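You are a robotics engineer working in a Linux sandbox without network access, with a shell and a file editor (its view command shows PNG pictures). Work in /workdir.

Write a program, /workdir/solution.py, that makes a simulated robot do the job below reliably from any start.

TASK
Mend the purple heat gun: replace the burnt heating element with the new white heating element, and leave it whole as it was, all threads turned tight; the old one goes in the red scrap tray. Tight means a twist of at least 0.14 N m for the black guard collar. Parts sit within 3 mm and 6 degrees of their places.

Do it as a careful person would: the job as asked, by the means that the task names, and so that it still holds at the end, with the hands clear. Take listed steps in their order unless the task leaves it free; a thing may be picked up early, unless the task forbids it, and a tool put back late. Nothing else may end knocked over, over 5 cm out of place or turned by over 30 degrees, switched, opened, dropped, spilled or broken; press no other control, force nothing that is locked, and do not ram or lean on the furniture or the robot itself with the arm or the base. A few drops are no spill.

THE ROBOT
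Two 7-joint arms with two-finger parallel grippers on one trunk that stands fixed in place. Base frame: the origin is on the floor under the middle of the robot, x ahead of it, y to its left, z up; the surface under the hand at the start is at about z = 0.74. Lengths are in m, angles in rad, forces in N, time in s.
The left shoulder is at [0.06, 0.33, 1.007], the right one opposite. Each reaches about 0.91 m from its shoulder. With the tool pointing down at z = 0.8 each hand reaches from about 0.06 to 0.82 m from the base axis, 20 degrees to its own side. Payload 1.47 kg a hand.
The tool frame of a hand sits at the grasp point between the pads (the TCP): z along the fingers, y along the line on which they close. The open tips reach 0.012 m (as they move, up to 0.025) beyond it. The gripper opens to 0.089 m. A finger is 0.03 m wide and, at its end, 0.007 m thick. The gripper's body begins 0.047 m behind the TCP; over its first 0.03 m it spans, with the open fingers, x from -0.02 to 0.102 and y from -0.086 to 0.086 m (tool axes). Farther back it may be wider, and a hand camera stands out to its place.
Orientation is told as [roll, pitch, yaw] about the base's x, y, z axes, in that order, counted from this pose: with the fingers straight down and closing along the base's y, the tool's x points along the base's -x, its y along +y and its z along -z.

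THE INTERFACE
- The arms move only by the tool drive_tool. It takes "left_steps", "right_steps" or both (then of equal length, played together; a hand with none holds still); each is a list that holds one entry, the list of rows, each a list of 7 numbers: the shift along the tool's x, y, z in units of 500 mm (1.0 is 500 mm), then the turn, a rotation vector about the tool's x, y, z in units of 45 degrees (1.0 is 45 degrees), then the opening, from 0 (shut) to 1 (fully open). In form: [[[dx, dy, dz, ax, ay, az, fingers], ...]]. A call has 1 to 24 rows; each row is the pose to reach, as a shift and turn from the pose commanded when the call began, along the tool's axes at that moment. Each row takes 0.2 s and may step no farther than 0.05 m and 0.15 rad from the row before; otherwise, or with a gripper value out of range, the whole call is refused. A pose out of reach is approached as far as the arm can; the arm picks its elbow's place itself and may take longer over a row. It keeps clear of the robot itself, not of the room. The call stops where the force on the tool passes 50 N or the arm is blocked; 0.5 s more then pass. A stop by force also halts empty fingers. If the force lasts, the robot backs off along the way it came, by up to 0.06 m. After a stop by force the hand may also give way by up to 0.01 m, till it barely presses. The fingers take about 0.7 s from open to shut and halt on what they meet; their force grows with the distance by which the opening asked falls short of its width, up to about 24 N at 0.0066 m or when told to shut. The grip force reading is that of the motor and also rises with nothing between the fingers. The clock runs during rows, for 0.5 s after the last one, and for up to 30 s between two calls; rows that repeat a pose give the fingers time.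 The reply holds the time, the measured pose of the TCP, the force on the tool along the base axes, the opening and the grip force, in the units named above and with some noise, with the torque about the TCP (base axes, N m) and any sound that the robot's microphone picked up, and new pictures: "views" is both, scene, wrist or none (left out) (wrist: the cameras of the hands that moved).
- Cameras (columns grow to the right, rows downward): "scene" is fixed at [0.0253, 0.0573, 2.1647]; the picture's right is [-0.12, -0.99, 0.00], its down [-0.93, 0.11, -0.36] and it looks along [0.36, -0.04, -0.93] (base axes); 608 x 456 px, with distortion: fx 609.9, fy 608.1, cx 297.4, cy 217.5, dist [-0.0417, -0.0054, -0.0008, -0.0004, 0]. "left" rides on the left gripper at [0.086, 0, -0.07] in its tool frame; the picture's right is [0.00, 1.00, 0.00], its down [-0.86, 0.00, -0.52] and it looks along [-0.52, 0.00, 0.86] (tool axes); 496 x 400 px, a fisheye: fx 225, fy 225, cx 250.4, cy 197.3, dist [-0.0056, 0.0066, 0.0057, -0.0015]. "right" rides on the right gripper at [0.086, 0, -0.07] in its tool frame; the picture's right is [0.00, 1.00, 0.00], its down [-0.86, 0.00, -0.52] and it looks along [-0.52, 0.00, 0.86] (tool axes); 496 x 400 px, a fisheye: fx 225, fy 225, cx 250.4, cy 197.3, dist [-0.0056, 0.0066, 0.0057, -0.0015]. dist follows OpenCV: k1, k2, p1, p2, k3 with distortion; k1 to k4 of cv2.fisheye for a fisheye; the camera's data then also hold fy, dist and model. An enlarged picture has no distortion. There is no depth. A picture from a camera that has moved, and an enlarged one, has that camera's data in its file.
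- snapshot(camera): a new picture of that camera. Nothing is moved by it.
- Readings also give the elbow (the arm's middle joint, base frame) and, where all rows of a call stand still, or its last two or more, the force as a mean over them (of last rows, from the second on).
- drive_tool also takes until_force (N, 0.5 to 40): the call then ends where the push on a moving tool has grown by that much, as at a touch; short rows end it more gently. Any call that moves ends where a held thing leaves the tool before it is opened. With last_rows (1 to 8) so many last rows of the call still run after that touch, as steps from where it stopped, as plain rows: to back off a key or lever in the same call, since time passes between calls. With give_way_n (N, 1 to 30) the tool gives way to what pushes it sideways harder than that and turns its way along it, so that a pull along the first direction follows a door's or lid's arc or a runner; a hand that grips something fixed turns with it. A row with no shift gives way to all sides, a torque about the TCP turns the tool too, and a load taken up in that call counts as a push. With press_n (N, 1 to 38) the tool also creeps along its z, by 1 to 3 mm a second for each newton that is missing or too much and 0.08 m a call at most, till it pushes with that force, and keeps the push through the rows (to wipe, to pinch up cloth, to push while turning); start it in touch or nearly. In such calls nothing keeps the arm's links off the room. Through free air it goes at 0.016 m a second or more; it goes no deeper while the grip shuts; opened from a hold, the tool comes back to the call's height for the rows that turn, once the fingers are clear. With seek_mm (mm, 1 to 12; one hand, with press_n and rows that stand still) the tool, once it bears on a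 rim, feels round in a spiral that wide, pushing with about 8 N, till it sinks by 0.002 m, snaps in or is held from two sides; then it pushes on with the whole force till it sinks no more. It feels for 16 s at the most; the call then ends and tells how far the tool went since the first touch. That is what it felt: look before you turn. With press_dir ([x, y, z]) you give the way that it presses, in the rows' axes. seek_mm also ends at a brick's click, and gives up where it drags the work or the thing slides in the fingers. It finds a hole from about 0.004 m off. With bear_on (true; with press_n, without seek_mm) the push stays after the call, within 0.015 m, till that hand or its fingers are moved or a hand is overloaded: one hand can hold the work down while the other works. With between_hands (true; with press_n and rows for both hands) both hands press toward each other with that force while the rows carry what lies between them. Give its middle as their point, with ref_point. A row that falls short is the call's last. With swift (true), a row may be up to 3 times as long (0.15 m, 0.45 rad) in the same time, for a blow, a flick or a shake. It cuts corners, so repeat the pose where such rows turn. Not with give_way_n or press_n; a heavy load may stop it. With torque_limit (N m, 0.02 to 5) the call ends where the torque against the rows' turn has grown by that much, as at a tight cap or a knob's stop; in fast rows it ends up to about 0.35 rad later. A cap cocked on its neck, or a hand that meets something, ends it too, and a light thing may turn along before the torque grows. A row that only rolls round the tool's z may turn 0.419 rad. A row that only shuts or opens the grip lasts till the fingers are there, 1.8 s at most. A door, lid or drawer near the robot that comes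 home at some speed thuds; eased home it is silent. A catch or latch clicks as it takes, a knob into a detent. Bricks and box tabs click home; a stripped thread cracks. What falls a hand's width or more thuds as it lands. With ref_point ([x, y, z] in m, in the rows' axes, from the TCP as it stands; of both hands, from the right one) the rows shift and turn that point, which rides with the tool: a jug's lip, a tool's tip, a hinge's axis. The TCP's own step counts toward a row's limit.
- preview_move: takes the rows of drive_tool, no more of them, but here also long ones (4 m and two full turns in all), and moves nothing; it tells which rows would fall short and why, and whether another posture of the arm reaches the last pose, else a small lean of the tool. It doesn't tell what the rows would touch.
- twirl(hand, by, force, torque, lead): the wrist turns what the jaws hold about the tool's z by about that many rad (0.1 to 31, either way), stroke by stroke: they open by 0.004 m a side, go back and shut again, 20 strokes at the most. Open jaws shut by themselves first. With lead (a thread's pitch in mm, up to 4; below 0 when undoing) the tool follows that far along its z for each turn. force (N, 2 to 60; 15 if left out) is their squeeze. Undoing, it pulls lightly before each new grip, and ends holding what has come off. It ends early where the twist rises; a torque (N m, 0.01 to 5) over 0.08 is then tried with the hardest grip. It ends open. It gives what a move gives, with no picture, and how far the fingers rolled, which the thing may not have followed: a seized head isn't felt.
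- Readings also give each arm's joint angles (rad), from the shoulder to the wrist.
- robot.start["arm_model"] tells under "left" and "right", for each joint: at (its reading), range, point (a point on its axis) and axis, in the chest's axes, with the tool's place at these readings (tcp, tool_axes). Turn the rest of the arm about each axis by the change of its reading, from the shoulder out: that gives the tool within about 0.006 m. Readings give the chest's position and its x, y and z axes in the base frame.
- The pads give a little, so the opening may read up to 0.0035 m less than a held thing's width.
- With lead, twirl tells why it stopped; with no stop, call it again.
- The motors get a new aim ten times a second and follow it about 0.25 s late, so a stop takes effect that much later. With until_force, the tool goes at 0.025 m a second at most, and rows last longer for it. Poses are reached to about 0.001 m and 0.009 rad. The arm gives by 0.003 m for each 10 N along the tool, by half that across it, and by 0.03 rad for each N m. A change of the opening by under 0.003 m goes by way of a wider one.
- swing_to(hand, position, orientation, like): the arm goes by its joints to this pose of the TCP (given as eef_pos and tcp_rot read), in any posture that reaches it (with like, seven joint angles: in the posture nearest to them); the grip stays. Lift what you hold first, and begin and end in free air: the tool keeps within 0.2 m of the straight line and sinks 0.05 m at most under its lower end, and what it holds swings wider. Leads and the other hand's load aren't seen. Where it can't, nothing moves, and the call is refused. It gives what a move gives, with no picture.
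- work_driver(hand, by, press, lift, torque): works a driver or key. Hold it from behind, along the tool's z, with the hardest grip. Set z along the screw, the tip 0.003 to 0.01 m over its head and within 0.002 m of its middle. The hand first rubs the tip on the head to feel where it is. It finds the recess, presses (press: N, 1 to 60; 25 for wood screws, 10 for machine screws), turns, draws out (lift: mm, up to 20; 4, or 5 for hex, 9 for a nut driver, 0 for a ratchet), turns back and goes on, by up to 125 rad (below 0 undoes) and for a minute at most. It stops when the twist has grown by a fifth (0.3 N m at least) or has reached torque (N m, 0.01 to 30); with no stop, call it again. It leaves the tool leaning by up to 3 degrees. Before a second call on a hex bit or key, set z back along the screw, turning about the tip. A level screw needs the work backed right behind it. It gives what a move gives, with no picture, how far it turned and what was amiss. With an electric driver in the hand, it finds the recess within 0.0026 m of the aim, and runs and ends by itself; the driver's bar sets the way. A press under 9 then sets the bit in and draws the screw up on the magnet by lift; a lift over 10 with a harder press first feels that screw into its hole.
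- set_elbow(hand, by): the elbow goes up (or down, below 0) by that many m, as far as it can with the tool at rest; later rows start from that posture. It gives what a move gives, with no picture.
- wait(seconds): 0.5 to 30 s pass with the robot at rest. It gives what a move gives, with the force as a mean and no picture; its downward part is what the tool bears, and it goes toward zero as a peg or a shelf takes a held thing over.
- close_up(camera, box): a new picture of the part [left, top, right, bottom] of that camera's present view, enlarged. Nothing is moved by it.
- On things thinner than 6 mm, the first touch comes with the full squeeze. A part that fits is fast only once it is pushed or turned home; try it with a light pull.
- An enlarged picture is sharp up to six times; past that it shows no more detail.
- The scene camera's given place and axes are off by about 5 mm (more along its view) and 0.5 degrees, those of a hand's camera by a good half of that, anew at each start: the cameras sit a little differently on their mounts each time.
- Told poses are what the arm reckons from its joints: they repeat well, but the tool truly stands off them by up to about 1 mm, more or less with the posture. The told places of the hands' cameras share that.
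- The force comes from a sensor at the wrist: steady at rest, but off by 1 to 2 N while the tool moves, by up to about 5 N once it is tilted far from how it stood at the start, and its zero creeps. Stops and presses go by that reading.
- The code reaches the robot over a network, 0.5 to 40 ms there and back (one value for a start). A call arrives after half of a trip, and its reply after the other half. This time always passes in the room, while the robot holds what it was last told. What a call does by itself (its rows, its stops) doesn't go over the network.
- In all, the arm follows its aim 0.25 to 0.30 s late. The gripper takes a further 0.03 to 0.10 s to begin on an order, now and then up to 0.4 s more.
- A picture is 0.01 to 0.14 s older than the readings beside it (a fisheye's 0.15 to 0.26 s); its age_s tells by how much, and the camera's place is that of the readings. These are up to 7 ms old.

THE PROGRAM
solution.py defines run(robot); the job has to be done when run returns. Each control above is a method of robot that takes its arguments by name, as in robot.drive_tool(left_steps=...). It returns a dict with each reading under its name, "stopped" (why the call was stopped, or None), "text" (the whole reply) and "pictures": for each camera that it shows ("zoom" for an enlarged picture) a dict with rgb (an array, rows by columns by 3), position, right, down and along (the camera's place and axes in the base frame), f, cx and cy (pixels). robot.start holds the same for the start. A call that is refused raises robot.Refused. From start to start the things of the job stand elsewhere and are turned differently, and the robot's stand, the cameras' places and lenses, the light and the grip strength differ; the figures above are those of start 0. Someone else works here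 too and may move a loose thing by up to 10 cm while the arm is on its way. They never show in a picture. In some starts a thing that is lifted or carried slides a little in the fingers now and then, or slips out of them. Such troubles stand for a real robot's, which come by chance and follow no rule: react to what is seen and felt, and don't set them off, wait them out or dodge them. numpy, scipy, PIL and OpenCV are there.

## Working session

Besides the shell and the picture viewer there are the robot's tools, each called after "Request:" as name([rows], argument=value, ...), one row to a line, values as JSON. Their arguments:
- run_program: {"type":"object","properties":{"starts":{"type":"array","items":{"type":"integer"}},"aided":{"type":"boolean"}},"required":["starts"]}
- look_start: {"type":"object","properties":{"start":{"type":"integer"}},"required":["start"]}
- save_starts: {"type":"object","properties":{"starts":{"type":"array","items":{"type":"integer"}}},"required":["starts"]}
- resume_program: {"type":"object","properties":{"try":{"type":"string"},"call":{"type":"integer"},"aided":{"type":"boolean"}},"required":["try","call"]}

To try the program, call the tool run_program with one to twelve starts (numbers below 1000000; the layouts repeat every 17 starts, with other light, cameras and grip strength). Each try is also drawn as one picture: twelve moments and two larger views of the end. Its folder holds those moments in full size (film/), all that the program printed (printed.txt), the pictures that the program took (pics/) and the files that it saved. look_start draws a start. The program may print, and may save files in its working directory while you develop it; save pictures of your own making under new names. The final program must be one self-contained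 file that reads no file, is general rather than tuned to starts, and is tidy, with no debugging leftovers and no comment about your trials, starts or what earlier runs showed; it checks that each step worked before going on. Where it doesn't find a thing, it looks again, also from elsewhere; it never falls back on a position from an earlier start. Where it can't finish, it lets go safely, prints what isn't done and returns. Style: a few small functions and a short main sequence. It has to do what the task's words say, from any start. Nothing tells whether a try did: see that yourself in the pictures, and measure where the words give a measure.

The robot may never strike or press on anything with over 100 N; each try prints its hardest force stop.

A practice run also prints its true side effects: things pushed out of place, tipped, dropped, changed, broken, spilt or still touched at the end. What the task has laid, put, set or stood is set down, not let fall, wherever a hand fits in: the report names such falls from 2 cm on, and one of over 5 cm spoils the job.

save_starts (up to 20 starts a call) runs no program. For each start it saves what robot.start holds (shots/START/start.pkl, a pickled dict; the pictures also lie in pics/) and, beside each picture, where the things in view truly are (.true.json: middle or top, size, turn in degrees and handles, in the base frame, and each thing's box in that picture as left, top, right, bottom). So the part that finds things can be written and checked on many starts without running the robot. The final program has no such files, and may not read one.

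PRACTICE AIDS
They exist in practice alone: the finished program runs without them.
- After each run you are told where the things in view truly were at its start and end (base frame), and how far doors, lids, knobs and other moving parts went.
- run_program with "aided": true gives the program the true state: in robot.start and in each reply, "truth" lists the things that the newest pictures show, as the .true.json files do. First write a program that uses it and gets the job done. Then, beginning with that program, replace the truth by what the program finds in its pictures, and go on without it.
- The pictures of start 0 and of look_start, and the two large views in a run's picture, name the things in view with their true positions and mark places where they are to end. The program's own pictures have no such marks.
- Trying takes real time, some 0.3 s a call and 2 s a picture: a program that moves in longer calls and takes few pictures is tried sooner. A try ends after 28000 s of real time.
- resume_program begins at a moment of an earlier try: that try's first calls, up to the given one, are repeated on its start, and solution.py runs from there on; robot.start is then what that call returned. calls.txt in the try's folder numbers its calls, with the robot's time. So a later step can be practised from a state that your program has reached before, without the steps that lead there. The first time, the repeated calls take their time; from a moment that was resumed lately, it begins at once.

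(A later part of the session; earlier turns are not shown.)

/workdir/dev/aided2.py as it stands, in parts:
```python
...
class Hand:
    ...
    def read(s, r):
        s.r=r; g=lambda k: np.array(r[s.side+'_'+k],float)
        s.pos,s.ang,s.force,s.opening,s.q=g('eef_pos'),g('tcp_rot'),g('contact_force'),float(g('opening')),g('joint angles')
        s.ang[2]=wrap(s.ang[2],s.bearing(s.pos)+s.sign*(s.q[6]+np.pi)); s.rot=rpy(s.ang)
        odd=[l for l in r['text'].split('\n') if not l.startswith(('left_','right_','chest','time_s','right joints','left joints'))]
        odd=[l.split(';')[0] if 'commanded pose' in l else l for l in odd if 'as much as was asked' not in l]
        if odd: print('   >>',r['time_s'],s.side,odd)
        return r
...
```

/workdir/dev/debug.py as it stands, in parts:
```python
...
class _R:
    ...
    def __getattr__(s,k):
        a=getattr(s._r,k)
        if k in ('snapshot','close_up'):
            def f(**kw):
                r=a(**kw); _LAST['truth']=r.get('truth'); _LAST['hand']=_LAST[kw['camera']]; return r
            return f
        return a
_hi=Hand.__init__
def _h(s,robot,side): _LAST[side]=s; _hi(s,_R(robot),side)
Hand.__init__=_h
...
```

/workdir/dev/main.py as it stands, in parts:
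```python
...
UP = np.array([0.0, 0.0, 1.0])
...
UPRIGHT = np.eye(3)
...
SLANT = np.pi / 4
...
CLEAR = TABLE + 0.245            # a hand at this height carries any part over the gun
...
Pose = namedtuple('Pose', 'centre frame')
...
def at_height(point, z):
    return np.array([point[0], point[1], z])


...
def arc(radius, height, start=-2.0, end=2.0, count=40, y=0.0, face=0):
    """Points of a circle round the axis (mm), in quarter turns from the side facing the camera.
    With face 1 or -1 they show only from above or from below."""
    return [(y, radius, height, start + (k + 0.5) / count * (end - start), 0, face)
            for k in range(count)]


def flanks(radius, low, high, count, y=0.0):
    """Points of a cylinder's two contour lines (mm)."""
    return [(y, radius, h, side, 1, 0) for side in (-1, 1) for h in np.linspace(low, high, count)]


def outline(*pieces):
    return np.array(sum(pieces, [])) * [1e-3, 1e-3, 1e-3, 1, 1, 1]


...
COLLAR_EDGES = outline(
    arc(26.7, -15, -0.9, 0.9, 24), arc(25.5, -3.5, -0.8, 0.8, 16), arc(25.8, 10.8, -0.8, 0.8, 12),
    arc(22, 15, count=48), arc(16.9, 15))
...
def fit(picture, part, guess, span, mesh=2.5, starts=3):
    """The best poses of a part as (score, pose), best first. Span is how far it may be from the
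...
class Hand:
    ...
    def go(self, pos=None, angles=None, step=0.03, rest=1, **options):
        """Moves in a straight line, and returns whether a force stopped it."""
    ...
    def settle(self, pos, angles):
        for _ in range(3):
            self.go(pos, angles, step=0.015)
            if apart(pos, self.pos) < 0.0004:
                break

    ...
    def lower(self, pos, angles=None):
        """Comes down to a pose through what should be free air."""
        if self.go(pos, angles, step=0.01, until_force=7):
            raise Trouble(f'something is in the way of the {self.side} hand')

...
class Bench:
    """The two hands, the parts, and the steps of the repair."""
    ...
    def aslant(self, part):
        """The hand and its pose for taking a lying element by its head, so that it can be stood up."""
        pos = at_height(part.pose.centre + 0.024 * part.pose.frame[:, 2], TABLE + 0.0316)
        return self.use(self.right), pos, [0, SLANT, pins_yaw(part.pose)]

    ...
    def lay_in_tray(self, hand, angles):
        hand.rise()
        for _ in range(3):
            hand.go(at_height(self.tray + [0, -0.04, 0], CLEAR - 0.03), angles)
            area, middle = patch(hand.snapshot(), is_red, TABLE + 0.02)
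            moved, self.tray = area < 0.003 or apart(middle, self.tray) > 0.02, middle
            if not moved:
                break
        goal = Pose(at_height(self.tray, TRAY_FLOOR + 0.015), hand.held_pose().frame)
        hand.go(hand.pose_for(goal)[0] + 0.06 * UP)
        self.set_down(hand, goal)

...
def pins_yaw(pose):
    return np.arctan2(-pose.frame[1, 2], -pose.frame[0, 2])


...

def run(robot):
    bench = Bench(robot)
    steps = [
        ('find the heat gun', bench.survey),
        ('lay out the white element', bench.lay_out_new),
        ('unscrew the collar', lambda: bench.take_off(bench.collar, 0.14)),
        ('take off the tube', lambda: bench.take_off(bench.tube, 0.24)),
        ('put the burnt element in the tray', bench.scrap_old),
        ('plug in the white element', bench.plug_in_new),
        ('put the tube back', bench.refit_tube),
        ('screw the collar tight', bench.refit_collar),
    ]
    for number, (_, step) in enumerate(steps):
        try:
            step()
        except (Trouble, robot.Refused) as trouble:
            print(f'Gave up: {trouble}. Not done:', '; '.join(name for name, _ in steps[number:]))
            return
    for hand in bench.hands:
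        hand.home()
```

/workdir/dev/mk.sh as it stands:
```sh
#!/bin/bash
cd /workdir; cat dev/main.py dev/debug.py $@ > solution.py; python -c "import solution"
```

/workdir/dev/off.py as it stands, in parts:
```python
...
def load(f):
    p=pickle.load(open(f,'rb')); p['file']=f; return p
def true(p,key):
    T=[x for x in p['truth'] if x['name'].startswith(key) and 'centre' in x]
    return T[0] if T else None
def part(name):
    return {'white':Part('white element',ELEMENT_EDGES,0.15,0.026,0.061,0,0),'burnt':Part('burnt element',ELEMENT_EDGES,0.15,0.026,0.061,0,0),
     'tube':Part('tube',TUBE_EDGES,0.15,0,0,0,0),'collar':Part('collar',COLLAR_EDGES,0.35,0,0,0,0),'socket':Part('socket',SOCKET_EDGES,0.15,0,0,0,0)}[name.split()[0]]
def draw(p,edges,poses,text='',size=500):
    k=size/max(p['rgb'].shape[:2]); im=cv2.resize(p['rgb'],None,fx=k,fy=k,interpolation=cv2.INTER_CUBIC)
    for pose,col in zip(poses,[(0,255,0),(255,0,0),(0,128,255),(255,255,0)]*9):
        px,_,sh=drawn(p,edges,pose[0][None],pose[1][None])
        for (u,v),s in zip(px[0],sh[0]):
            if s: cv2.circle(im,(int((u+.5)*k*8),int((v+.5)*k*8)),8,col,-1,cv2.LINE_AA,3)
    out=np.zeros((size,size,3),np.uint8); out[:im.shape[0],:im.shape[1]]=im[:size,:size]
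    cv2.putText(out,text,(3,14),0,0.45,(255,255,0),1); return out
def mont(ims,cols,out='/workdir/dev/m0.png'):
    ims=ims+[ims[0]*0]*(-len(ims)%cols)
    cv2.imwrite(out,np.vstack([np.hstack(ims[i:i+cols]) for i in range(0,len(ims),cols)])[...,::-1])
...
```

View /workdir/runs/014_start7/film.png

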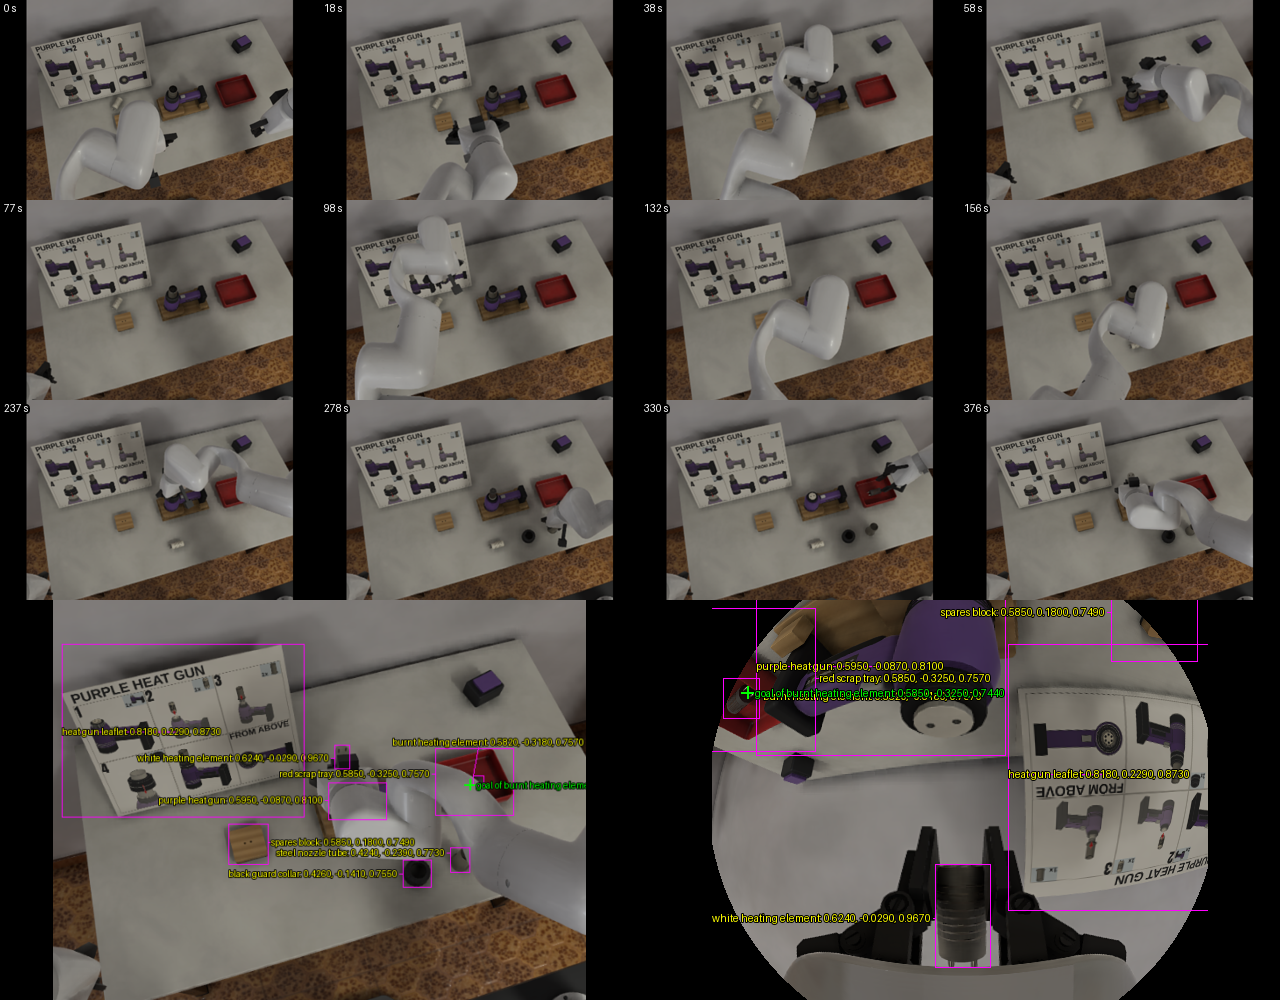

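```bash
cd /workdir; python - <<'E'
s=open('dev/main.py').read()
s=s.replace("[0, SLANT, pins_yaw(part.pose)]","[0, SLANT, pins_yaw(part.pose) - np.pi]")
s=s.replace("hand.go(at_height(self.tray + [0, -0.04, 0], CLEAR - 0.03), angles)","hand.go(at_height(self.tray + [0, -0.14, 0], CLEAR - 0.03), angles)")
s=s.replace('''def run(robot):
    bench = Bench(robot)
    steps = [''','''def plan(bench):
    return [''')
s=s.replace('''        ('screw the collar tight', bench.refit_collar),
    ]
''','''        ('screw the collar tight', bench.refit_collar),
    ]


def run(robot):
    bench = Bench(robot)
    steps = plan(bench)
''')
open('dev/main.py','w').write(s)
d=open('dev/debug.py').read()
d=d.replace("""        if k in ('snapshot','close_up'):
            def f(**kw):
                r=a(**kw); _LAST['truth']=r.get('truth'); _LAST['hand']=_LAST[kw['camera']]; return r
            return f
        return a
""","""        if k in ('start','Refused'): return a
        def f(**kw):
            _CALLS[0]+=1; r=a(**kw)
            if k in ('snapshot','close_up'): _LAST['truth']=r.get('truth'); _LAST['hand']=_LAST.get(kw['camera'])
            return r
        return f
_CALLS=[0]; _RESUME=None
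_run=run
def run(robot): _run(_R(robot))
_plan=plan
def plan(b):
    steps=_plan(b); first=0
    def parts(): return [b.collar,b.tube,b.old,b.new,b.socket]
    if _RESUME:
        first,st=_pk.loads(bytes.fromhex(_RESUME)); _CALLS[0]+=st['calls']
        for k,v in st['bench'].items(): setattr(b,k,None if v is None else np.array(v))
        for p,v in zip(parts(),st['poses']): p.pose=v and Pose(np.array(v[0]),np.array(v[1]))
        for h,v in zip(b.hands,st['cal']): h.camera_error=np.array(v)
    def wrapped(i,name,f):
        def g():
            if i not in _LAST:
                _LAST[i]=1
                st=dict(calls=_CALLS[0],bench={k:None if getattr(b,k) is None else getattr(b,k).tolist() for k in ('gun','tray')},poses=[p.pose and (p.pose[0].tolist(),p.pose[1].tolist()) for p in parts()],cal=[h.camera_error.tolist() for h in b.hands])
                _pk.dump(st,open('state%d.pk'%i,'wb'))
            print('== step',i,name,'call',_CALLS[0]); return f()
        return g
    return [(n,wrapped(i,n,f)) for i,(n,f) in enumerate(steps) if i>=first]
""")
d=d.replace("_hi(s,_R(robot),side)","_hi(s,robot,side)")
open('dev/debug.py','w').write(d)
E
cat > dev/res.sh <<'E'
#!/bin/bash
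# res.sh RUN STEP [extra]
cd /workdir
python - <<P > /tmp/res.py
import pickle,sys
st=pickle.load(open('runs/$1/state$2.pk','rb')); print('_RESUME=%r'%pickle.dumps(($2,st),protocol=2).hex()); print('resume',"$1",'call',st['calls'],file=sys.stderr)
P
dev/mk.sh /tmp/res.py $3
E
chmod +x dev/res.sh; dev/mk.sh
```

```text
(no output)
```

Request:
run_program(starts=[7,3], aided=true)

```text
start 7: the program ran to its end; ended at 567 s after 286 calls; force stops 0; side effects: none; picture: runs/015_start7/film.png
truly, at the start (base frame, m): steel nozzle tube middle [0.595, -0.03, 0.899], turned -90.0 degrees; white heating element middle [0.671, 0.193, 0.753], turned 47.0 degrees; black guard collar middle [0.595, -0.03, 0.87], turned -90.0 degrees; burnt heating element middle [0.595, -0.03, 0.89], turned -90.0 degrees; red scrap tray top [0.585, -0.325, 0.744], turned -90.0 degrees; spares block middle [0.585, 0.18, 0.749], turned -90.0 degrees; purple heat gun middle [0.595, -0.087, 0.81], turned -90.0 degrees
truly, at the end (base frame, m): steel nozzle tube middle [0.596, -0.031, 0.899], turned -76.0 degrees; white heating element middle [0.595, -0.031, 0.89], turned 88.0 degrees; black guard collar middle [0.595, -0.031, 0.87], turned -88.0 degrees; burnt heating element middle [0.583, -0.322, 0.757], turned 180.0 degrees; red scrap tray top [0.585, -0.325, 0.744], turned -90.0 degrees; red scrap tray middle [0.585, -0.325, 0.757], turned -90.0 degrees
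ue r [0.5785, -0.0339, 0.9133] plug_in_new<g
== step 6 put the tube back call 201
   swing r [ 0.595 -0.031  0.985] [ 0.    0.   -0.09] 9s j3 was -1.3 [ 0.5  0.5  0.   1.3 -0.   1.3 -2.5] over_gun<put_on<refit_tube<g
032 t388 r white  0.89 [ 0.595 -0.032  0.89 ] d[ 0.2 -0.   0.3] [-0.  0.  0.] err [ 0.8 -0.4 -0.2] tilt 0 yaw 89.0 | see<on_gun<put_on<refit_tube<g
033 t401 r tube 0.08 [ 0.436 -0.244  0.775] d[10.  -1.5  2. ] [-0.  0.  0.] err [-23.6  84.3   2.3] tilt 0 yaw -104.0 | see<confirm<hover<pick<put_on<refit_tube<g
034 t408 r tube 1.38 [ 0.43  -0.331  0.773] d[  3.  -91.3   0. ] [-0.  0.  0.] err [ 1.7  0.6 -0. ] tilt 0 yaw -104.0 | spot<search<hover<pick<put_on<refit_tube<g
035 t408 r tube 1.40 [ 0.429 -0.331  0.773] d[-0.3  0.1  0. ] [-0.  0.  0.] err [ 1.4  0.5 -0. ] tilt 0 yaw -104.0 | see<spot<search<hover<pick<put_on<refit_tube<g
036 t420 r tube 1.72 [ 0.43  -0.332  0.772] d[ 0.6 -0.5 -0.5] [-0.  0.  0.] err [ 2.   0.8 -0.5] tilt 0 yaw -104.0 | see<confirm<hover<pick<put_on<refit_tube<g
037 t433 r tube 1.54 [ 0.594 -0.032  0.969] d[0.4 0.3 0.8] [0.3 0.1 0. ] err [ 2.1 -0.2  0.4] tilt 0 yaw -75.0 | see<measure_hold<insert<put_on<refit_tube<g
   aim [0.5947, -0.0318, 0.9151] [-0.006 -0.009 -0.089]
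   touch True r [0.5956, -0.0313, 0.9187] insert<put_on<refit_tube<g
   touch True r [0.5943, -0.0314, 0.9188] insert<put_on<refit_tube<g
   touch True r [0.5943, -0.0321, 0.919] insert<put_on<refit_tube<g
   touch True r [0.595, -0.0311, 0.9186] insert<put_on<refit_tube<g
   touch True r [0.5959, -0.0316, 0.9152] insert<put_on<refit_tube<g
== step 7 screw the collar tight call 253
038 t467 r tube 1.53 [ 0.596 -0.031  0.898] d[ 1.   0.  -0.5] [-0.  0.  0.] err [ 1.8 -0.3 -0.5] tilt 0 yaw -76.0 | see<on_gun<put_on<refit_collar<g
039 t480 r collar 0.76 [ 0.426 -0.14   0.755] d[-0.6 -0.2  0.2] [-0.  0.  0.] err [1.3 0.5 0.5] tilt 0 yaw -90.0 | see<confirm<hover<pick<put_on<refit_collar<g
040 t492 r collar 1.00 [ 0.596 -0.032  0.965] d[ 0.8  0.1 -0.5] [-0.1  0.6  0. ] err [ 1.6  0.6 -0.1] tilt 0 yaw -88.0 | see<measure_hold<insert<put_on<refit_collar<g
   aim [0.5957, -0.0316, 0.896] [ 0.001 -0.012 -0.09 ]
   touch True r [0.5962, -0.0311, 0.9546] insert<put_on<refit_collar<g
   touch True r [0.5957, -0.0316, 0.9543] insert<put_on<refit_collar<g
   touch True r [0.596, -0.0315, 0.8968] insert<put_on<refit_collar<g
   >> 556.8 right ['fingers rolled: 12.689', 'strokes: 6', 'stopped: the twist at the wrist rose to the torque asked for'] twirl<refit_collar<g

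start 3: the program ran to its end; ended at 383 s after 208 calls; force stops 0; side effects: none; picture: runs/015_start3/film.png
truly, at the start (base frame, m): steel nozzle tube middle [0.645, 0.07, 0.899], turned -90.0 degrees; white heating element middle [0.53, 0.375, 0.753], turned 3.0 degrees; black guard collar middle [0.645, 0.07, 0.87], turned -90.0 degrees; burnt heating element middle [0.645, 0.07, 0.89], turned -90.0 degrees; red scrap tray top [0.635, -0.225, 0.744], turned -90.0 degrees; spares block middle [0.635, 0.28, 0.749], turned -90.0 degrees
truly, at the end (base frame, m): steel nozzle tube middle [0.475, 0.24, 0.773], turned -78.0 degrees; white heating element middle [0.644, 0.07, 0.89], turned 91.0 degrees; black guard collar middle [0.476, 0.14, 0.755], turned 89.0 degrees; burnt heating element middle [0.632, -0.22, 0.757], turned -180.0 degrees; red scrap tray top [0.635, -0.225, 0.744], turned -90.0 degrees; purple heat gun middle [0.645, 0.013, 0.81], turned -89.0 degrees; heat gun leaflet middle [0.838, 0.201, 0.873], turned -86.0 degrees; spares block middle [0.635, 0.28, 0.749], turned -90.0 degrees; red scrap tray middle [0.635, -0.225, 0.757], turned -90.0 degrees
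] tilt 0 yaw -89.0 | see<on_gun<take_off<g
022 t262 l tube 1.64 [0.476 0.241 0.813] d[0.2 0.8 0.3] [-0.   0.1 -0. ] err [ 0.1 -0.4  0.4] tilt 0 yaw -78.0 | see<measure_hold<set_down<take_off<g
   aim [0.4739, 0.2395, 0.7886] [-0.002 -0.002  0.388]
   touch True l [0.4742, 0.24, 0.789] set_down<take_off<g
== step 4 put the burnt element in the tray call 135
023 t286 r burnt  1.03 [0.642 0.069 0.889] d[-1.8 -0.4 -0.8] [-0.  0.  0.] err [-2.7 -0.6  0.9] tilt 0 yaw -89.0 | see<on_gun<scrap_old<g
   >> 293.5 right ['heard: pop'] scrap_old<g
   patch is_red 0.0131 [ 0.632 -0.22   0.76 ]
   aim [0.6328, -0.2498, 0.7723] [ 0.     0.782 -1.571]
024 t303 r burnt  1.08 [ 0.631 -0.22   0.818] d[ 1.3 -0.8  1.8] [-0.4  0.3 -0.8] err [-0.4 -1.7  0.6] tilt 90 yaw -180.0 | see<measure_hold<set_down<lay_in_tray<scrap_old<
   aim [0.6332, -0.2479, 0.7738] [ 0.019  0.776 -1.565]
   touch True r [0.6334, -0.2482, 0.7727] set_down<lay_in_tray<scrap_old<g
== step 5 plug in the white element call 162
025 t331 r white  1.61 [ 0.471 -0.002  0.754] d[1.3 1.9 1.6] [-0.3  0.  11.5] err [-0.3 -2.   1.6] tilt 90 yaw 0.0 | see<confirm<hover<plug_in_new<g
   touch True r [0.4707, -0.0261, 0.7675] plug_in_new<g
026 t342 r white  1.37 [ 0.47  -0.002  0.784] d[-0.5  0.7 -0.5] [-0.3 -0.4 -0. ] err [-0.  -1.   1.2] tilt 90 yaw 0.0 | see<plug_in_new<g
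027 t352 r socket 1.73 [0.641 0.07  0.87 ] d[-1.5  1.   0.2] [-0.   0.   0.3]  | see<plug_in_new<g
   aim [0.6265, 0.0748, 0.9144] [-0.001 -0.793 -0.192]
028 t354 r white  1.39 [0.64  0.071 0.918] d[ 1.  -1.1 -0.7] [ 0.3  0.4 -0.8] err [-1.4 -0.5  1.9] tilt 0 yaw 90.0 | see<measure_hold<insert<plug_in_new<g
   aim [0.6276, 0.0734, 0.9153] [ 0.004 -0.785 -0.182]
   touch True r [0.6277, 0.0742, 0.9266] insert<plug_in_new<g
   touch True r [0.6274, 0.0732, 0.9266] insert<plug_in_new<g
   >> 366.3 right ['heard: snap'] touch<insert<plug_in_new<g
   touch True r [0.628, 0.0724, 0.9157] insert<plug_in_new<g
   touch True r [0.6287, 0.0727, 0.9153] plug_in_new<g
== step 6 put the tube back call 199
   swing r [ 0.32 -0.42  1.1 ] [ 0.    0.   -0.93] 8s j3 was -0.9 [-0.2 -0.7 -0.1  2.2 -0.1  1.6 -2.4] home<use<nearest<over_gun<put_on<refit_tube<g
029 t383 l white  0.88 [0.643 0.069 0.893] d[ 1.9 -1.3  3.2] [-0.  0.  0.] err [-1.3 -0.6  2.7] tilt 0 yaw 91.0 | see<on_gun<put_on<refit_tube<g
TROUBLE ('the white element is not in its seat',) put_on<refit_tube<g
Gave up: the white element is not in its seat. Not done: put the tube back; screw the collar tight
```

```bash
cd /workdir; for r in 015_start7 015_start3; do ls -l --time-style=full-iso runs/$r/state*.pk runs/$r/printed.txt runs/$r/film.png runs/$r/001* | awk '{print $7,$9}' | cut -c1-8,19-; done; grep -n "step 5" -A22 runs/015_start7/printed.txt | cut -c1-180; python dev/off.py 4 400 runs/015_start7/{029,030,031,032}*.pkl runs/015_start3/{026,027,028,029}*.pkl; ls runs/015_start7/pics | head -5; ls -l --time-style=full-iso runs/015_start7/pics | awk '{print $7,$9}' | cut -c1-8,19- | grep png | head -60 | tr '\n' ' '
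```

```text
20:15:36 runs/015_start7/001_tube.pkl
00:00:00 runs/015_start7/film.png
20:33:44 runs/015_start7/printed.txt
20:15:17 runs/015_start7/state0.pk
20:17:20 runs/015_start7/state1.pk
20:19:59 runs/015_start7/state2.pk
20:23:30 runs/015_start7/state3.pk
20:24:35 runs/015_start7/state4.pk
20:25:57 runs/015_start7/state5.pk
20:27:46 runs/015_start7/state6.pk
20:30:31 runs/015_start7/state7.pk
20:15:35 runs/015_start3/001_tube.pkl
00:00:00 runs/015_start3/film.png
20:27:48 runs/015_start3/printed.txt
20:15:17 runs/015_start3/state0.pk
20:16:54 runs/015_start3/state1.pk
20:19:28 runs/015_start3/state2.pk
20:23:04 runs/015_start3/state3.pk
20:24:09 runs/015_start3/state4.pk
20:25:29 runs/015_start3/state5.pk
20:27:28 runs/015_start3/state6.pk
52:== step 5 plug in the white element call 171
53-028 t346 r white  1.70 [ 0.43  -0.001  0.753] d[ 0.2 -1.2  0.6] [ -0.1   0.  -10.1] err [-0.   1.9  0.2] tilt 90 yaw 0.0 | see<confirm<hover<plug_in_new<g
54-   touch True r [0.4301, -0.0257, 0.7674] plug_in_new<g
55-029 t358 r white  1.31 [ 0.432 -0.001  0.783] d[ 0.5 -1.5  0.1] [-0.6 -0.6 -0.7] err [-0.2  1.7  0.6] tilt 90 yaw 0.0 | see<plug_in_new<g
56-030 t368 r socket 1.66 [ 0.595 -0.031  0.87 ] d[ 0.3  0.1 -0.2] [-0.   0.   0.7]  | see<plug_in_new<g
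57-   aim [0.5797, -0.0358, 0.9135] [-0.018 -0.801  0.22 ]
58-031 t369 r white  1.00 [ 0.596 -0.034  0.918] d[-2.2  1.5 -0.1] [ 0.1 -0.2  1.7] err [ 0.4 -0.2 -1.4] tilt 1 yaw 89.0 | see<measure_hold<insert<plug_in_new<g
59-   aim [0.5773, -0.0339, 0.9135] [-0.017 -0.805  0.19 ]
60-   >> 374.6 right ['heard: snap'] touch<insert<plug_in_new<g
61-   touch True r [0.5777, -0.0341, 0.9137] insert<plug_in_new<g
62-   touch True r [0.5785, -0.0339, 0.9133] plug_in_new<g
63-== step 6 put the tube back call 201
64-   swing r [ 0.595 -0.031  0.985] [ 0.    0.   -0.09] 9s j3 was -1.3 [ 0.5  0.5  0.   1.3 -0.   1.3 -2.5] over_gun<put_on<refit_tube<g
65-032 t388 r white  0.89 [ 0.595 -0.032  0.89 ] d[ 0.2 -0.   0.3] [-0.  0.  0.] err [ 0.8 -0.4 -0.2] tilt 0 yaw 89.0 | see<on_gun<put_on<refit_tube<g
66-033 t401 r tube 0.08 [ 0.436 -0.244  0.775] d[10.  -1.5  2. ] [-0.  0.  0.] err [-23.6  84.3   2.3] tilt 0 yaw -104.0 | see<confirm<hover<pick<put_on<refit_tube<g
67-034 t408 r tube 1.38 [ 0.43  -0.331  0.773] d[  3.  -91.3   0. ] [-0.  0.  0.] err [ 1.7  0.6 -0. ] tilt 0 yaw -104.0 | spot<search<hover<pick<put_on<refit_tube<g
68-035 t408 r tube 1.40 [ 0.429 -0.331  0.773] d[-0.3  0.1  0. ] [-0.  0.  0.] err [ 1.4  0.5 -0. ] tilt 0 yaw -104.0 | see<spot<search<hover<pick<put_on<refit_tube<g
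69-036 t420 r tube 1.72 [ 0.43  -0.332  0.772] d[ 0.6 -0.5 -0.5] [-0.  0.  0.] err [ 2.   0.8 -0.5] tilt 0 yaw -104.0 | see<confirm<hover<pick<put_on<refit_tube<g
70-037 t433 r tube 1.54 [ 0.594 -0.032  0.969] d[0.4 0.3 0.8] [0.3 0.1 0. ] err [ 2.1 -0.2  0.4] tilt 0 yaw -75.0 | see<measure_hold<insert<put_on<refit_tube<g
71-   aim [0.5947, -0.0318, 0.9151] [-0.006 -0.009 -0.089]
72-   touch True r [0.5956, -0.0313, 0.9187] insert<put_on<refit_tube<g
73-   touch True r [0.5943, -0.0314, 0.9188] insert<put_on<refit_tube<g
74-   touch True r [0.5943, -0.0321, 0.919] insert<put_on<refit_tube<g
000_left.json
000_left.png
000_right.json
000_right.png
000_scene.json
00:00:00 000_left.png 00:00:00 000_right.png 00:00:00 000_scene.png 00:00:00 002_left.png 00:00:00 004_right.png 00:00:00 005_left.png 00:00:00 006_right.png 00:00:00 007_left.png 00:00:00 008_right.png 00:00:00 016_zoom.png 00:00:00 026_zoom.png 00:00:00 029_zoom.png 00:00:00 031_zoom.png 00:00:00 034_zoom.png 00:00:00 036_zoom.png 00:00:00 039_zoom.png 00:00:00 051_zoom.png 00:00:00 053_zoom.png 00:00:00 056_zoom.png 00:00:00 058_zoom.png 00:00:00 061_zoom.png 00:00:00 063_zoom.png 00:00:00 074_zoom.png 00:00:00 075_zoom.png 00:00:00 081_zoom.png 00:00:00 086_zoom.png 00:00:00 087_zoom.png 00:00:00 096_zoom.png 00:00:00 108_zoom.png 00:00:00 117_zoom.png 00:00:00 129_zoom.png 00:00:00 141_zoom.png 00:00:00 157_zoom.png 00:00:00 165_zoom.png 00:00:00 181_zoom.png 00:00:00 192_right.png 00:00:00 194_zoom.png 00:00:00 210_zoom.png 00:00:00 220_zoom.png 00:00:00 225_zoom.png 00:00:00 227_zoom.png 00:00:00 240_zoom.png 00:00:00 247_zoom.png 00:00:00 253_zoom.png 00:00:00 254_zoom.png 00:00:00 261_zoom.png 00:00:00 268_zoom.png 00:00:00 294_zoom.png 00:00:00 300_zoom.png 00:00:00 308_zoom.png 
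```

View /workdir/dev/m0.png

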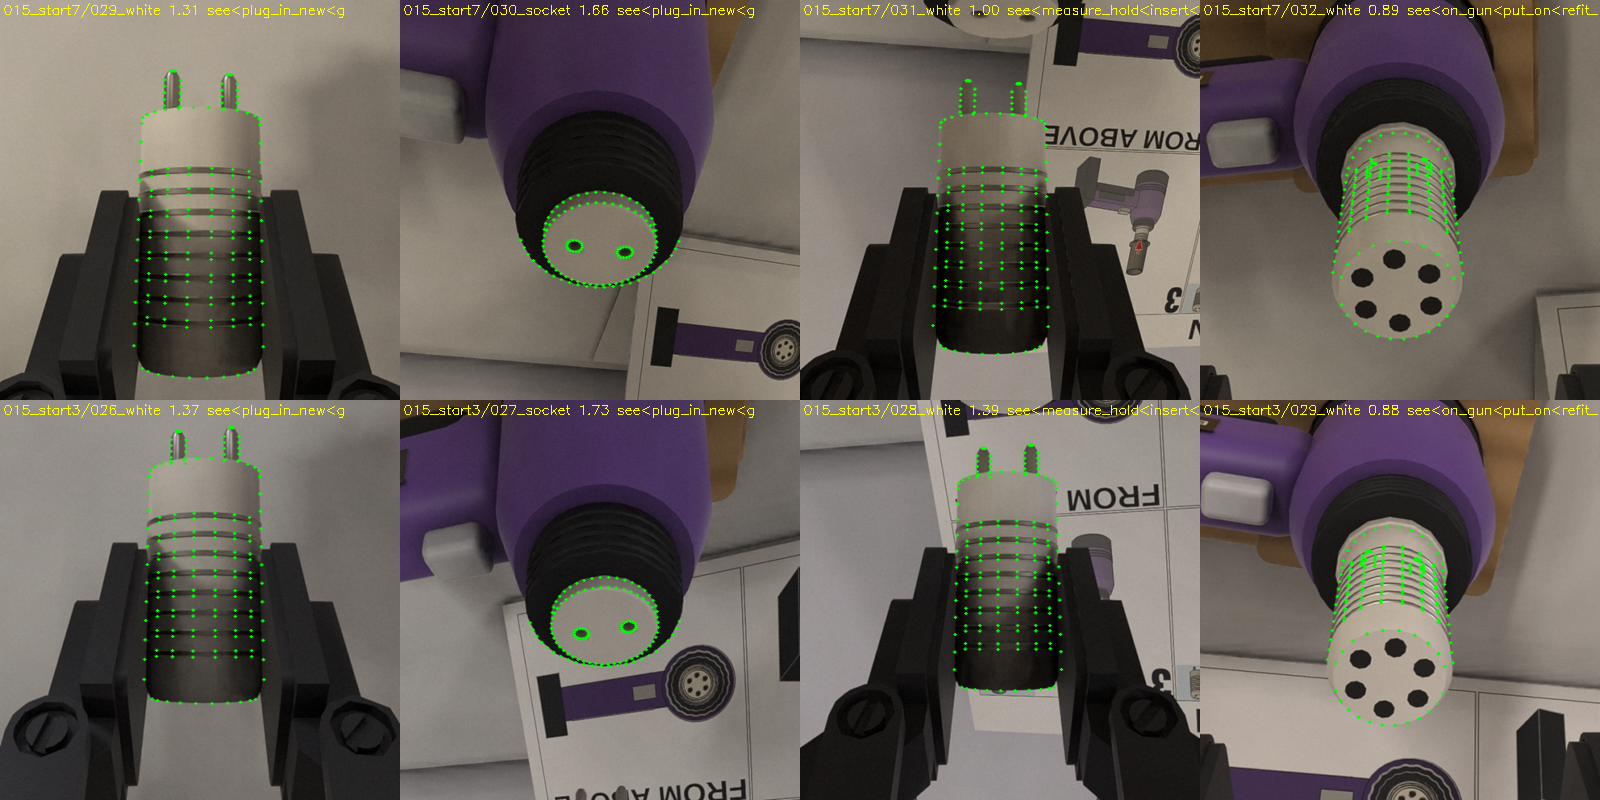

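```bash
cd /workdir; python - <<'E'
import json,glob,numpy as np
for k in range(17):
    T={}
    for f in glob.glob(f'shots/{k}/pics/*.true.json'):
        d=json.load(open(f)); d=d if isinstance(d,list) else d.get('things') or list(d.values())[0]
        for t in d:
            if 'centre' in t: T[t['name']]=t
    g=np.array(T['steel nozzle tube']['centre']); w=T.get('white heating element'); e=np.array(w['centre'])
    r=lambda p:[round(float(np.hypot(p[0]-.06,p[1]-s*.33)),3) for s in (1,-1)]
    print(k,g[:2],r(g),'| el',e[:2],(e-g)[:2].round(3),r(e),'pins',w['yaw']+90, '| leaflet',(np.array(T['heat gun leaflet']['centre'])-g)[:2].round(3) if 'heat gun leaflet' in T else '')
E
cat > dev/s3.py <<'E'
from off import *
R='/workdir/runs/015_start'
for f in (R+'7/032_white.pkl',R+'3/029_white.pkl'):
    p=load(f); g=Pose(*p['guess']); T=true(p,'white')
    print(f[-22:],T['centre'])
    for name,z,span in (('white',0.8895,[6,6,0,0,0,0]),('socket',0.87,[6,6,0,0,0,0]),('tube',0.899,[6,6,8,0,0,0]),('tube',0.934,[15,15,40,35,35,0]),('collar',0.905,[15,15,40,35,35,0])):
        o=fit(p,part(name),Pose(at_height(g.centre,z),UPRIGHT),span,mesh=2.5 if span[0]<10 else 4,starts=5); print('  ',name,round(o[0][0],2),o[0][1].centre.round(4).tolist())
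for f in (R+'7/038_tube.pkl',R+'7/022_tube.pkl',R+'7/024_tube.pkl',R+'7/008_tube.pkl',R+'7/009_tube.pkl',R+'7/011_tube.pkl',R+'3/008_tube.pkl'):
    p=load(f); g=Pose(*p['guess']); print(f[-22:],p['who'],p['out'][0][1][0].round(4).tolist())
    for name,z,span in (('collar',0.87,[6,6,8,0,0,0]),('collar',0.905,[15,15,40,35,35,0]),('white',0.92,[15,15,40,35,35,0])):
        o=fit(p,part(name),Pose(at_height(g.centre,z),UPRIGHT),span,mesh=2.5 if span[0]<10 else 4,starts=5); print('  ',name,round(o[0][0],2),o[0][1].centre.round(4).tolist())
E
cd dev; ls ../runs/015_start7/02*; python s3.py
```

```text
0 [ 0.595 -0.08 ] [0.674, 0.591] | el [ 0.503 -0.054] [-0.092  0.026] [0.586, 0.522] pins -87.0 | leaflet 
1 [0.545 0.02 ] [0.576, 0.598] | el [ 0.429 -0.053] [-0.116 -0.073] [0.532, 0.461] pins -84.0 | leaflet 
2 [0.545 0.07 ] [0.55, 0.629] | el [0.359 0.208] [-0.186  0.138] [0.323, 0.616] pins 179.0 | leaflet 
3 [0.645 0.07 ] [0.64, 0.709] | el [0.53  0.375] [-0.115  0.305] [0.472, 0.847] pins 93.0 | leaflet 
4 [ 0.495 -0.08 ] [0.598, 0.502] | el [ 0.387 -0.164] [-0.108 -0.084] [0.592, 0.367] pins 8.0 | leaflet [0.193 0.151]
5 [ 0.545 -0.03 ] [0.604, 0.57] | el [ 0.438 -0.104] [-0.107 -0.074] [0.576, 0.44] pins 110.0 | leaflet 
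6 [ 0.545 -0.03 ] [0.604, 0.57] | el [0.552 0.113] [0.007 0.143] [0.538, 0.662] pins 196.0 | leaflet 
7 [ 0.595 -0.03 ] [0.645, 0.613] | el [0.671 0.193] [0.076 0.223] [0.626, 0.804] pins 137.0 | leaflet 
8 [0.595 0.02 ] [0.618, 0.639] | el [0.449 0.008] [-0.146 -0.012] [0.505, 0.515] pins 231.0 | leaflet 
9 [0.495 0.07 ] [0.507, 0.591] | el [0.517 0.187] [0.022 0.117] [0.479, 0.69] pins -17.0 | leaflet [0.179 0.163]
10 [0.595 0.07 ] [0.595, 0.668] | el [0.392 0.207] [-0.203  0.137] [0.354, 0.631] pins 63.0 | leaflet 
11 [ 0.595 -0.08 ] [0.674, 0.591] | el [ 0.727 -0.121] [ 0.132 -0.041] [0.805, 0.699] pins 38.0 | leaflet 
12 [ 0.545 -0.03 ] [0.604, 0.57] | el [0.537 0.281] [-0.008  0.311] [0.48, 0.775] pins 62.0 | leaflet [0.205 0.156]
13 [ 0.545 -0.03 ] [0.604, 0.57] | el [0.605 0.202] [0.06  0.232] [0.56, 0.762] pins 76.0 | leaflet 
14 [0.595 0.12 ] [0.575, 0.699] | el [0.423 0.183] [-0.172  0.063] [0.392, 0.628] pins -12.0 | leaflet 
15 [0.545 0.02 ] [0.576, 0.598] | el [0.423 0.24 ] [-0.122  0.22 ] [0.374, 0.676] pins 35.0 | leaflet [0.191 0.264]
16 [ 0.645 -0.03 ] [0.687, 0.657] | el [0.592 0.27 ] [-0.053  0.3  ] [0.535, 0.802] pins 46.0 | leaflet 
../runs/015_start7/020_white.pkl
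../runs/015_start7/021_white.pkl
../runs/015_start7/022_tube.pkl
../runs/015_start7/023_collar.pkl
../runs/015_start7/024_tube.pkl
../runs/015_start7/025_tube.pkl
../runs/015_start7/026_burnt.pkl
../runs/015_start7/027_burnt.pkl
../runs/015_start7/028_white.pkl
../runs/015_start7/029_white.pkl
5_start7/032_white.pkl [0.594, -0.031, 0.89]
   white 0.89 [0.595, -0.0315, 0.8895]
   socket 0.59 [0.5948, -0.0314, 0.87]
   tube 0.47 [0.5894, -0.0283, 0.8916]
   tube 0.48 [0.6092, -0.0164, 0.894]
   collar 0.46 [0.5926, -0.0329, 0.8652]
5_start3/029_white.pkl [0.644, 0.07, 0.89]
   white 0.78 [0.6443, 0.0694, 0.8895]
   socket 0.48 [0.6432, 0.0691, 0.87]
   tube 0.38 [0.637, 0.0654, 0.8955]
   tube 0.38 [0.629, 0.0666, 0.8952]
   collar 0.54 [0.6419, 0.0678, 0.8668]
15_start7/038_tube.pkl see<on_gun<put_on<refit_collar<g [0.5958, -0.0314, 0.8985]
   collar 0.37 [0.5943, -0.0309, 0.862]
   collar 0.61 [0.5936, -0.0297, 0.8657]
   white 1.15 [0.6092, -0.0373, 0.911]
15_start7/022_tube.pkl see<on_gun<take_off<g [0.5967, -0.0302, 0.8986]
   collar 0.57 [0.596, -0.0302, 0.8714]
   collar 0.57 [0.5864, -0.0293, 0.8913]
   white 1.31 [0.611, -0.0361, 0.909]
15_start7/024_tube.pkl see<on_gun<take_off<g [0.5962, -0.0308, 0.8985]
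   collar 0.41 [0.5941, -0.0307, 0.862]
   collar 0.65 [0.5929, -0.0314, 0.867]
   white 1.31 [0.6104, -0.0372, 0.9085]
15_start7/008_tube.pkl see<calibrate<survey<g [0.5915, -0.0316, 0.9012]
   collar 0.34 [0.589, -0.0322, 0.878]
   collar 0.63 [0.6032, -0.0318, 0.9078]
   white 0.96 [0.5864, -0.0207, 0.8919]
15_start7/009_tube.pkl see<calibrate<survey<g [0.5918, -0.0288, 0.901]
   collar 0.62 [0.591, -0.0281, 0.8742]
   collar 0.52 [0.5861, -0.0232, 0.8874]
   white 1.1 [0.6086, -0.0389, 0.9197]
15_start7/011_tube.pkl see<calibrate<survey<g [0.5958, -0.0308, 0.9042]
   collar 0.61 [0.5958, -0.0307, 0.8749]
   collar 0.61 [0.5855, -0.0297, 0.8952]
   white 1.22 [0.6087, -0.0364, 0.9194]
15_start3/008_tube.pkl see<calibrate<survey<g [0.6436, 0.0686, 0.8965]
   collar 0.66 [0.6414, 0.0682, 0.8746]
   collar 0.61 [0.6364, 0.067, 0.8776]
   white 1.06 [0.6405, 0.0666, 0.9356]
```

```bash
cd /workdir; cat > dev/s4.py <<'E'
from off import *
R='/workdir/runs/015_start'
ims=[]
for f in ('7/008_tube','7/022_tube','7/024_tube','3/008_tube','7/023_collar','7/039_collar','7/040_collar','3/002_tube'):
    p=load(R+f+'.pkl'); c,m=p['out'][0][1]
    if 'tube' in f: c=c-0.029*UP
    p['rgb']=(255*(p['rgb']/255)**0.5).astype(np.uint8)
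    ims.append(draw(p,COLLAR_EDGES,[(c,m)],f,480))
mont(ims,4)
E
cd dev; python s4.py
```

```text
(no output)
```

View /workdir/dev/m0.png

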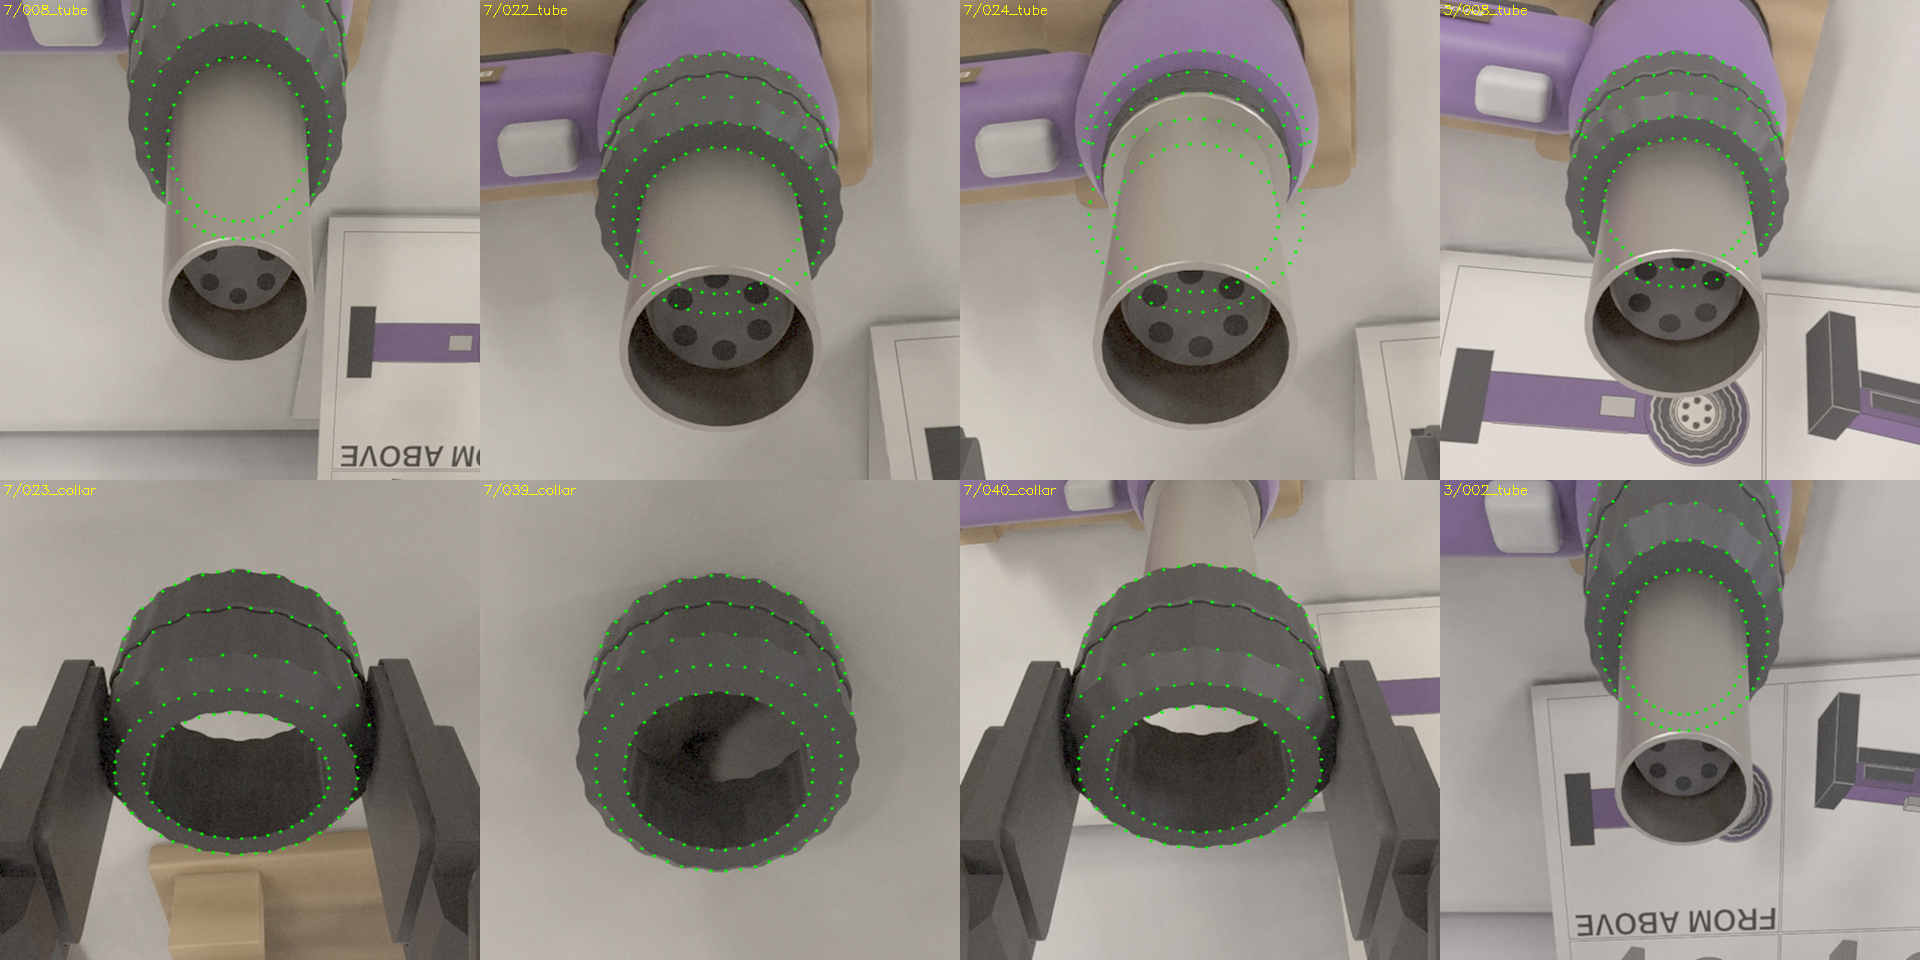

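```bash
cd /workdir; cat > dev/s5.py <<'E'
from off import *
import main as M
R='/workdir/runs/015_start'
A=COLLAR_EDGES
B=outline(arc(26.6,-15,-0.9,0.9,24),arc(25.5,-3.5,-0.8,0.8,10),flanks(26.1,-13,9,5),arc(25.9,10.8,0.9,1.5,8,face=1),arc(25.9,10.8,-1.5,-0.9,8,face=1),
   arc(22,15,1.5,2.5,10,face=1),arc(22,15,-1,1,8),arc(16.9,15,-1,1,24,face=1),arc(16.9,15,1,3,8,face=1))
def black(p):
    rgb=cv2.GaussianBlur(p['rgb'].astype(np.float32),(0,0),2); sh=(rgb/np.percentile(rgb,80,axis=(0,1))).max(2)
    return cv2.dilate((sh<0.36).astype(np.uint8),np.ones((13,13),np.uint8))
ims=[]
for f,on in (('7/008_tube',1),('7/022_tube',1),('7/011_tube',1),('3/008_tube',1),('7/024_tube',0),('7/038_tube',0),('3/021_tube',0),('7/032_white',0),('7/023_collar',2),('7/039_collar',2),('7/040_collar',2),('3/020_collar',2)):
    try: p=load(R+f+'.pkl')
    except Exception as e: print(f,'missing'); continue
    c,m=p['out'][0][1]
    if 'tube' in f: c=c-0.029*UP
    if 'white' in f: c=c-0.0195*UP
    s=f'{f:13s} {on} '
    for E,mk in ((A,0),(B,0),(B,1)):
        P=part('collar'); P.edges=E; q=dict(p,mask=black(p)) if mk else p
        o=fit(q,P,Pose(c,m),[6,6,8,8*(on==2),8*(on==2),0]); s+=' | %.2f %s'%(o[0][0],((o[0][1].centre-c)*1000).round(1))
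        if on<2: o=fit(q,P,Pose(c+0.035*UP,m),[12,12,40,25,25,0],mesh=4,starts=5); s+=' w%.2f %.0f'%(o[0][0],(o[0][1].centre-c)[2]*1000)
    print(s)
E
cd dev; python s5.py; ls ../runs/015_start3/*.pkl | tail -12
```

```text
7/008_tube    1  | 0.34 [-2.6 -0.6  5.8] w0.63 36 | 0.54 [ 0.3 -0.2 -0.1] w0.64 33 | 0.52 [ 0.3 -0.2 -0.1] w0.58 33
7/022_tube    1  | 0.57 [-0.7  0.   1.8] w0.57 22 | 0.80 [-0.3  0.   0.2] w0.85 -0 | 0.73 [ 0.1 -0.  -0.3] w0.76 -0
7/011_tube    1  | 0.61 [-1.   0.1  3. ] w0.61 20 | 0.81 [-0.2  0.1  0.3] w0.87 -0 | 0.73 [ 0.3 -0.  -0.1] w0.79 -0
3/008_tube    1  | 0.69 [-0.1 -0.   0.5] w0.63 22 | 0.89 [-0.1 -0.   0.5] w0.95 0 | 0.87 [-0.1 -0.1  0.3] w0.94 0
7/024_tube    0  | 0.42 [-1.9  0.2 -8. ] w0.65 -2 | 0.41 [-5.4  3.3 -8. ] w0.56 3 | 0.20 [ 6.   1.9 -6. ] w0.47 28
7/038_tube    0  | 0.37 [-1.4  0.4 -8. ] w0.62 -4 | 0.35 [-6.   3.3 -7.8] w0.56 6 | 0.22 [ 5.7 -3.2 -6.3] w0.42 -5
3/021_tube    0  | 0.40 [-6.  -3.5 -8. ] w0.72 -4 | 0.43 [-6.  -3.5 -8. ] w0.60 0 | 0.20 [ 6.   1.6 -5.1] w0.45 27
7/032_white   0  | 0.33 [-1.8 -0.5 -6.3] w0.45 -5 | 0.34 [ 6.  -3.9 -7.8] w0.47 -0 | 0.23 [-3.9 -1.3 -1.7] w0.45 -0
7/023_collar  2  | 0.97 [-0.  0.  0.] | 0.99 [-0.1  0.1  0.1] | 0.99 [-0.2  0.1  0.1]
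7/039_collar  2  | 0.77 [-0.1 -0.  -0. ] | 1.03 [-0.  -0.1 -0.2] | 1.03 [ 0.  -0.  -0.3]
7/040_collar  2  | 1.00 [ 0. -0. -0.] | 1.03 [-0.1 -0.   0.1] | 1.03 [-0.1  0.   0.1]
3/020_collar  2  | 1.13 [-0. -0. -0.] | 1.11 [-0.2  0.   0.1] | 1.11 [-0.2  0.   0.1]
../runs/015_start3/018_white.pkl
../runs/015_start3/019_tube.pkl
../runs/015_start3/020_collar.pkl
../runs/015_start3/021_tube.pkl
../runs/015_start3/022_tube.pkl
../runs/015_start3/023_burnt.pkl
../runs/015_start3/024_burnt.pkl
../runs/015_start3/025_white.pkl
../runs/015_start3/026_white.pkl
../runs/015_start3/027_socket.pkl
../runs/015_start3/028_white.pkl
../runs/015_start3/029_white.pkl
```

```bash
cd /workdir; python - <<'E'
s=open('dev/main.py').read()
s=s.replace("""        hand.settle(at_height(self.gun, hand.pos[2] - 0.025 * (hand.pos[2] > z + 0.05)), angles)
        if hand.pos[2] > z + 0.022:
            hand.lower(at_height(self.gun, z + 0.02), angles)
""","""        hand.settle(at_height(self.gun, min(hand.pos[2], CLEAR - 0.025)), angles)
        hand.lower(at_height(self.gun, z + 0.0205), angles)
""")
open('dev/main.py','w').write(s)
E
dev/mk.sh
```

```text
(no output)
```

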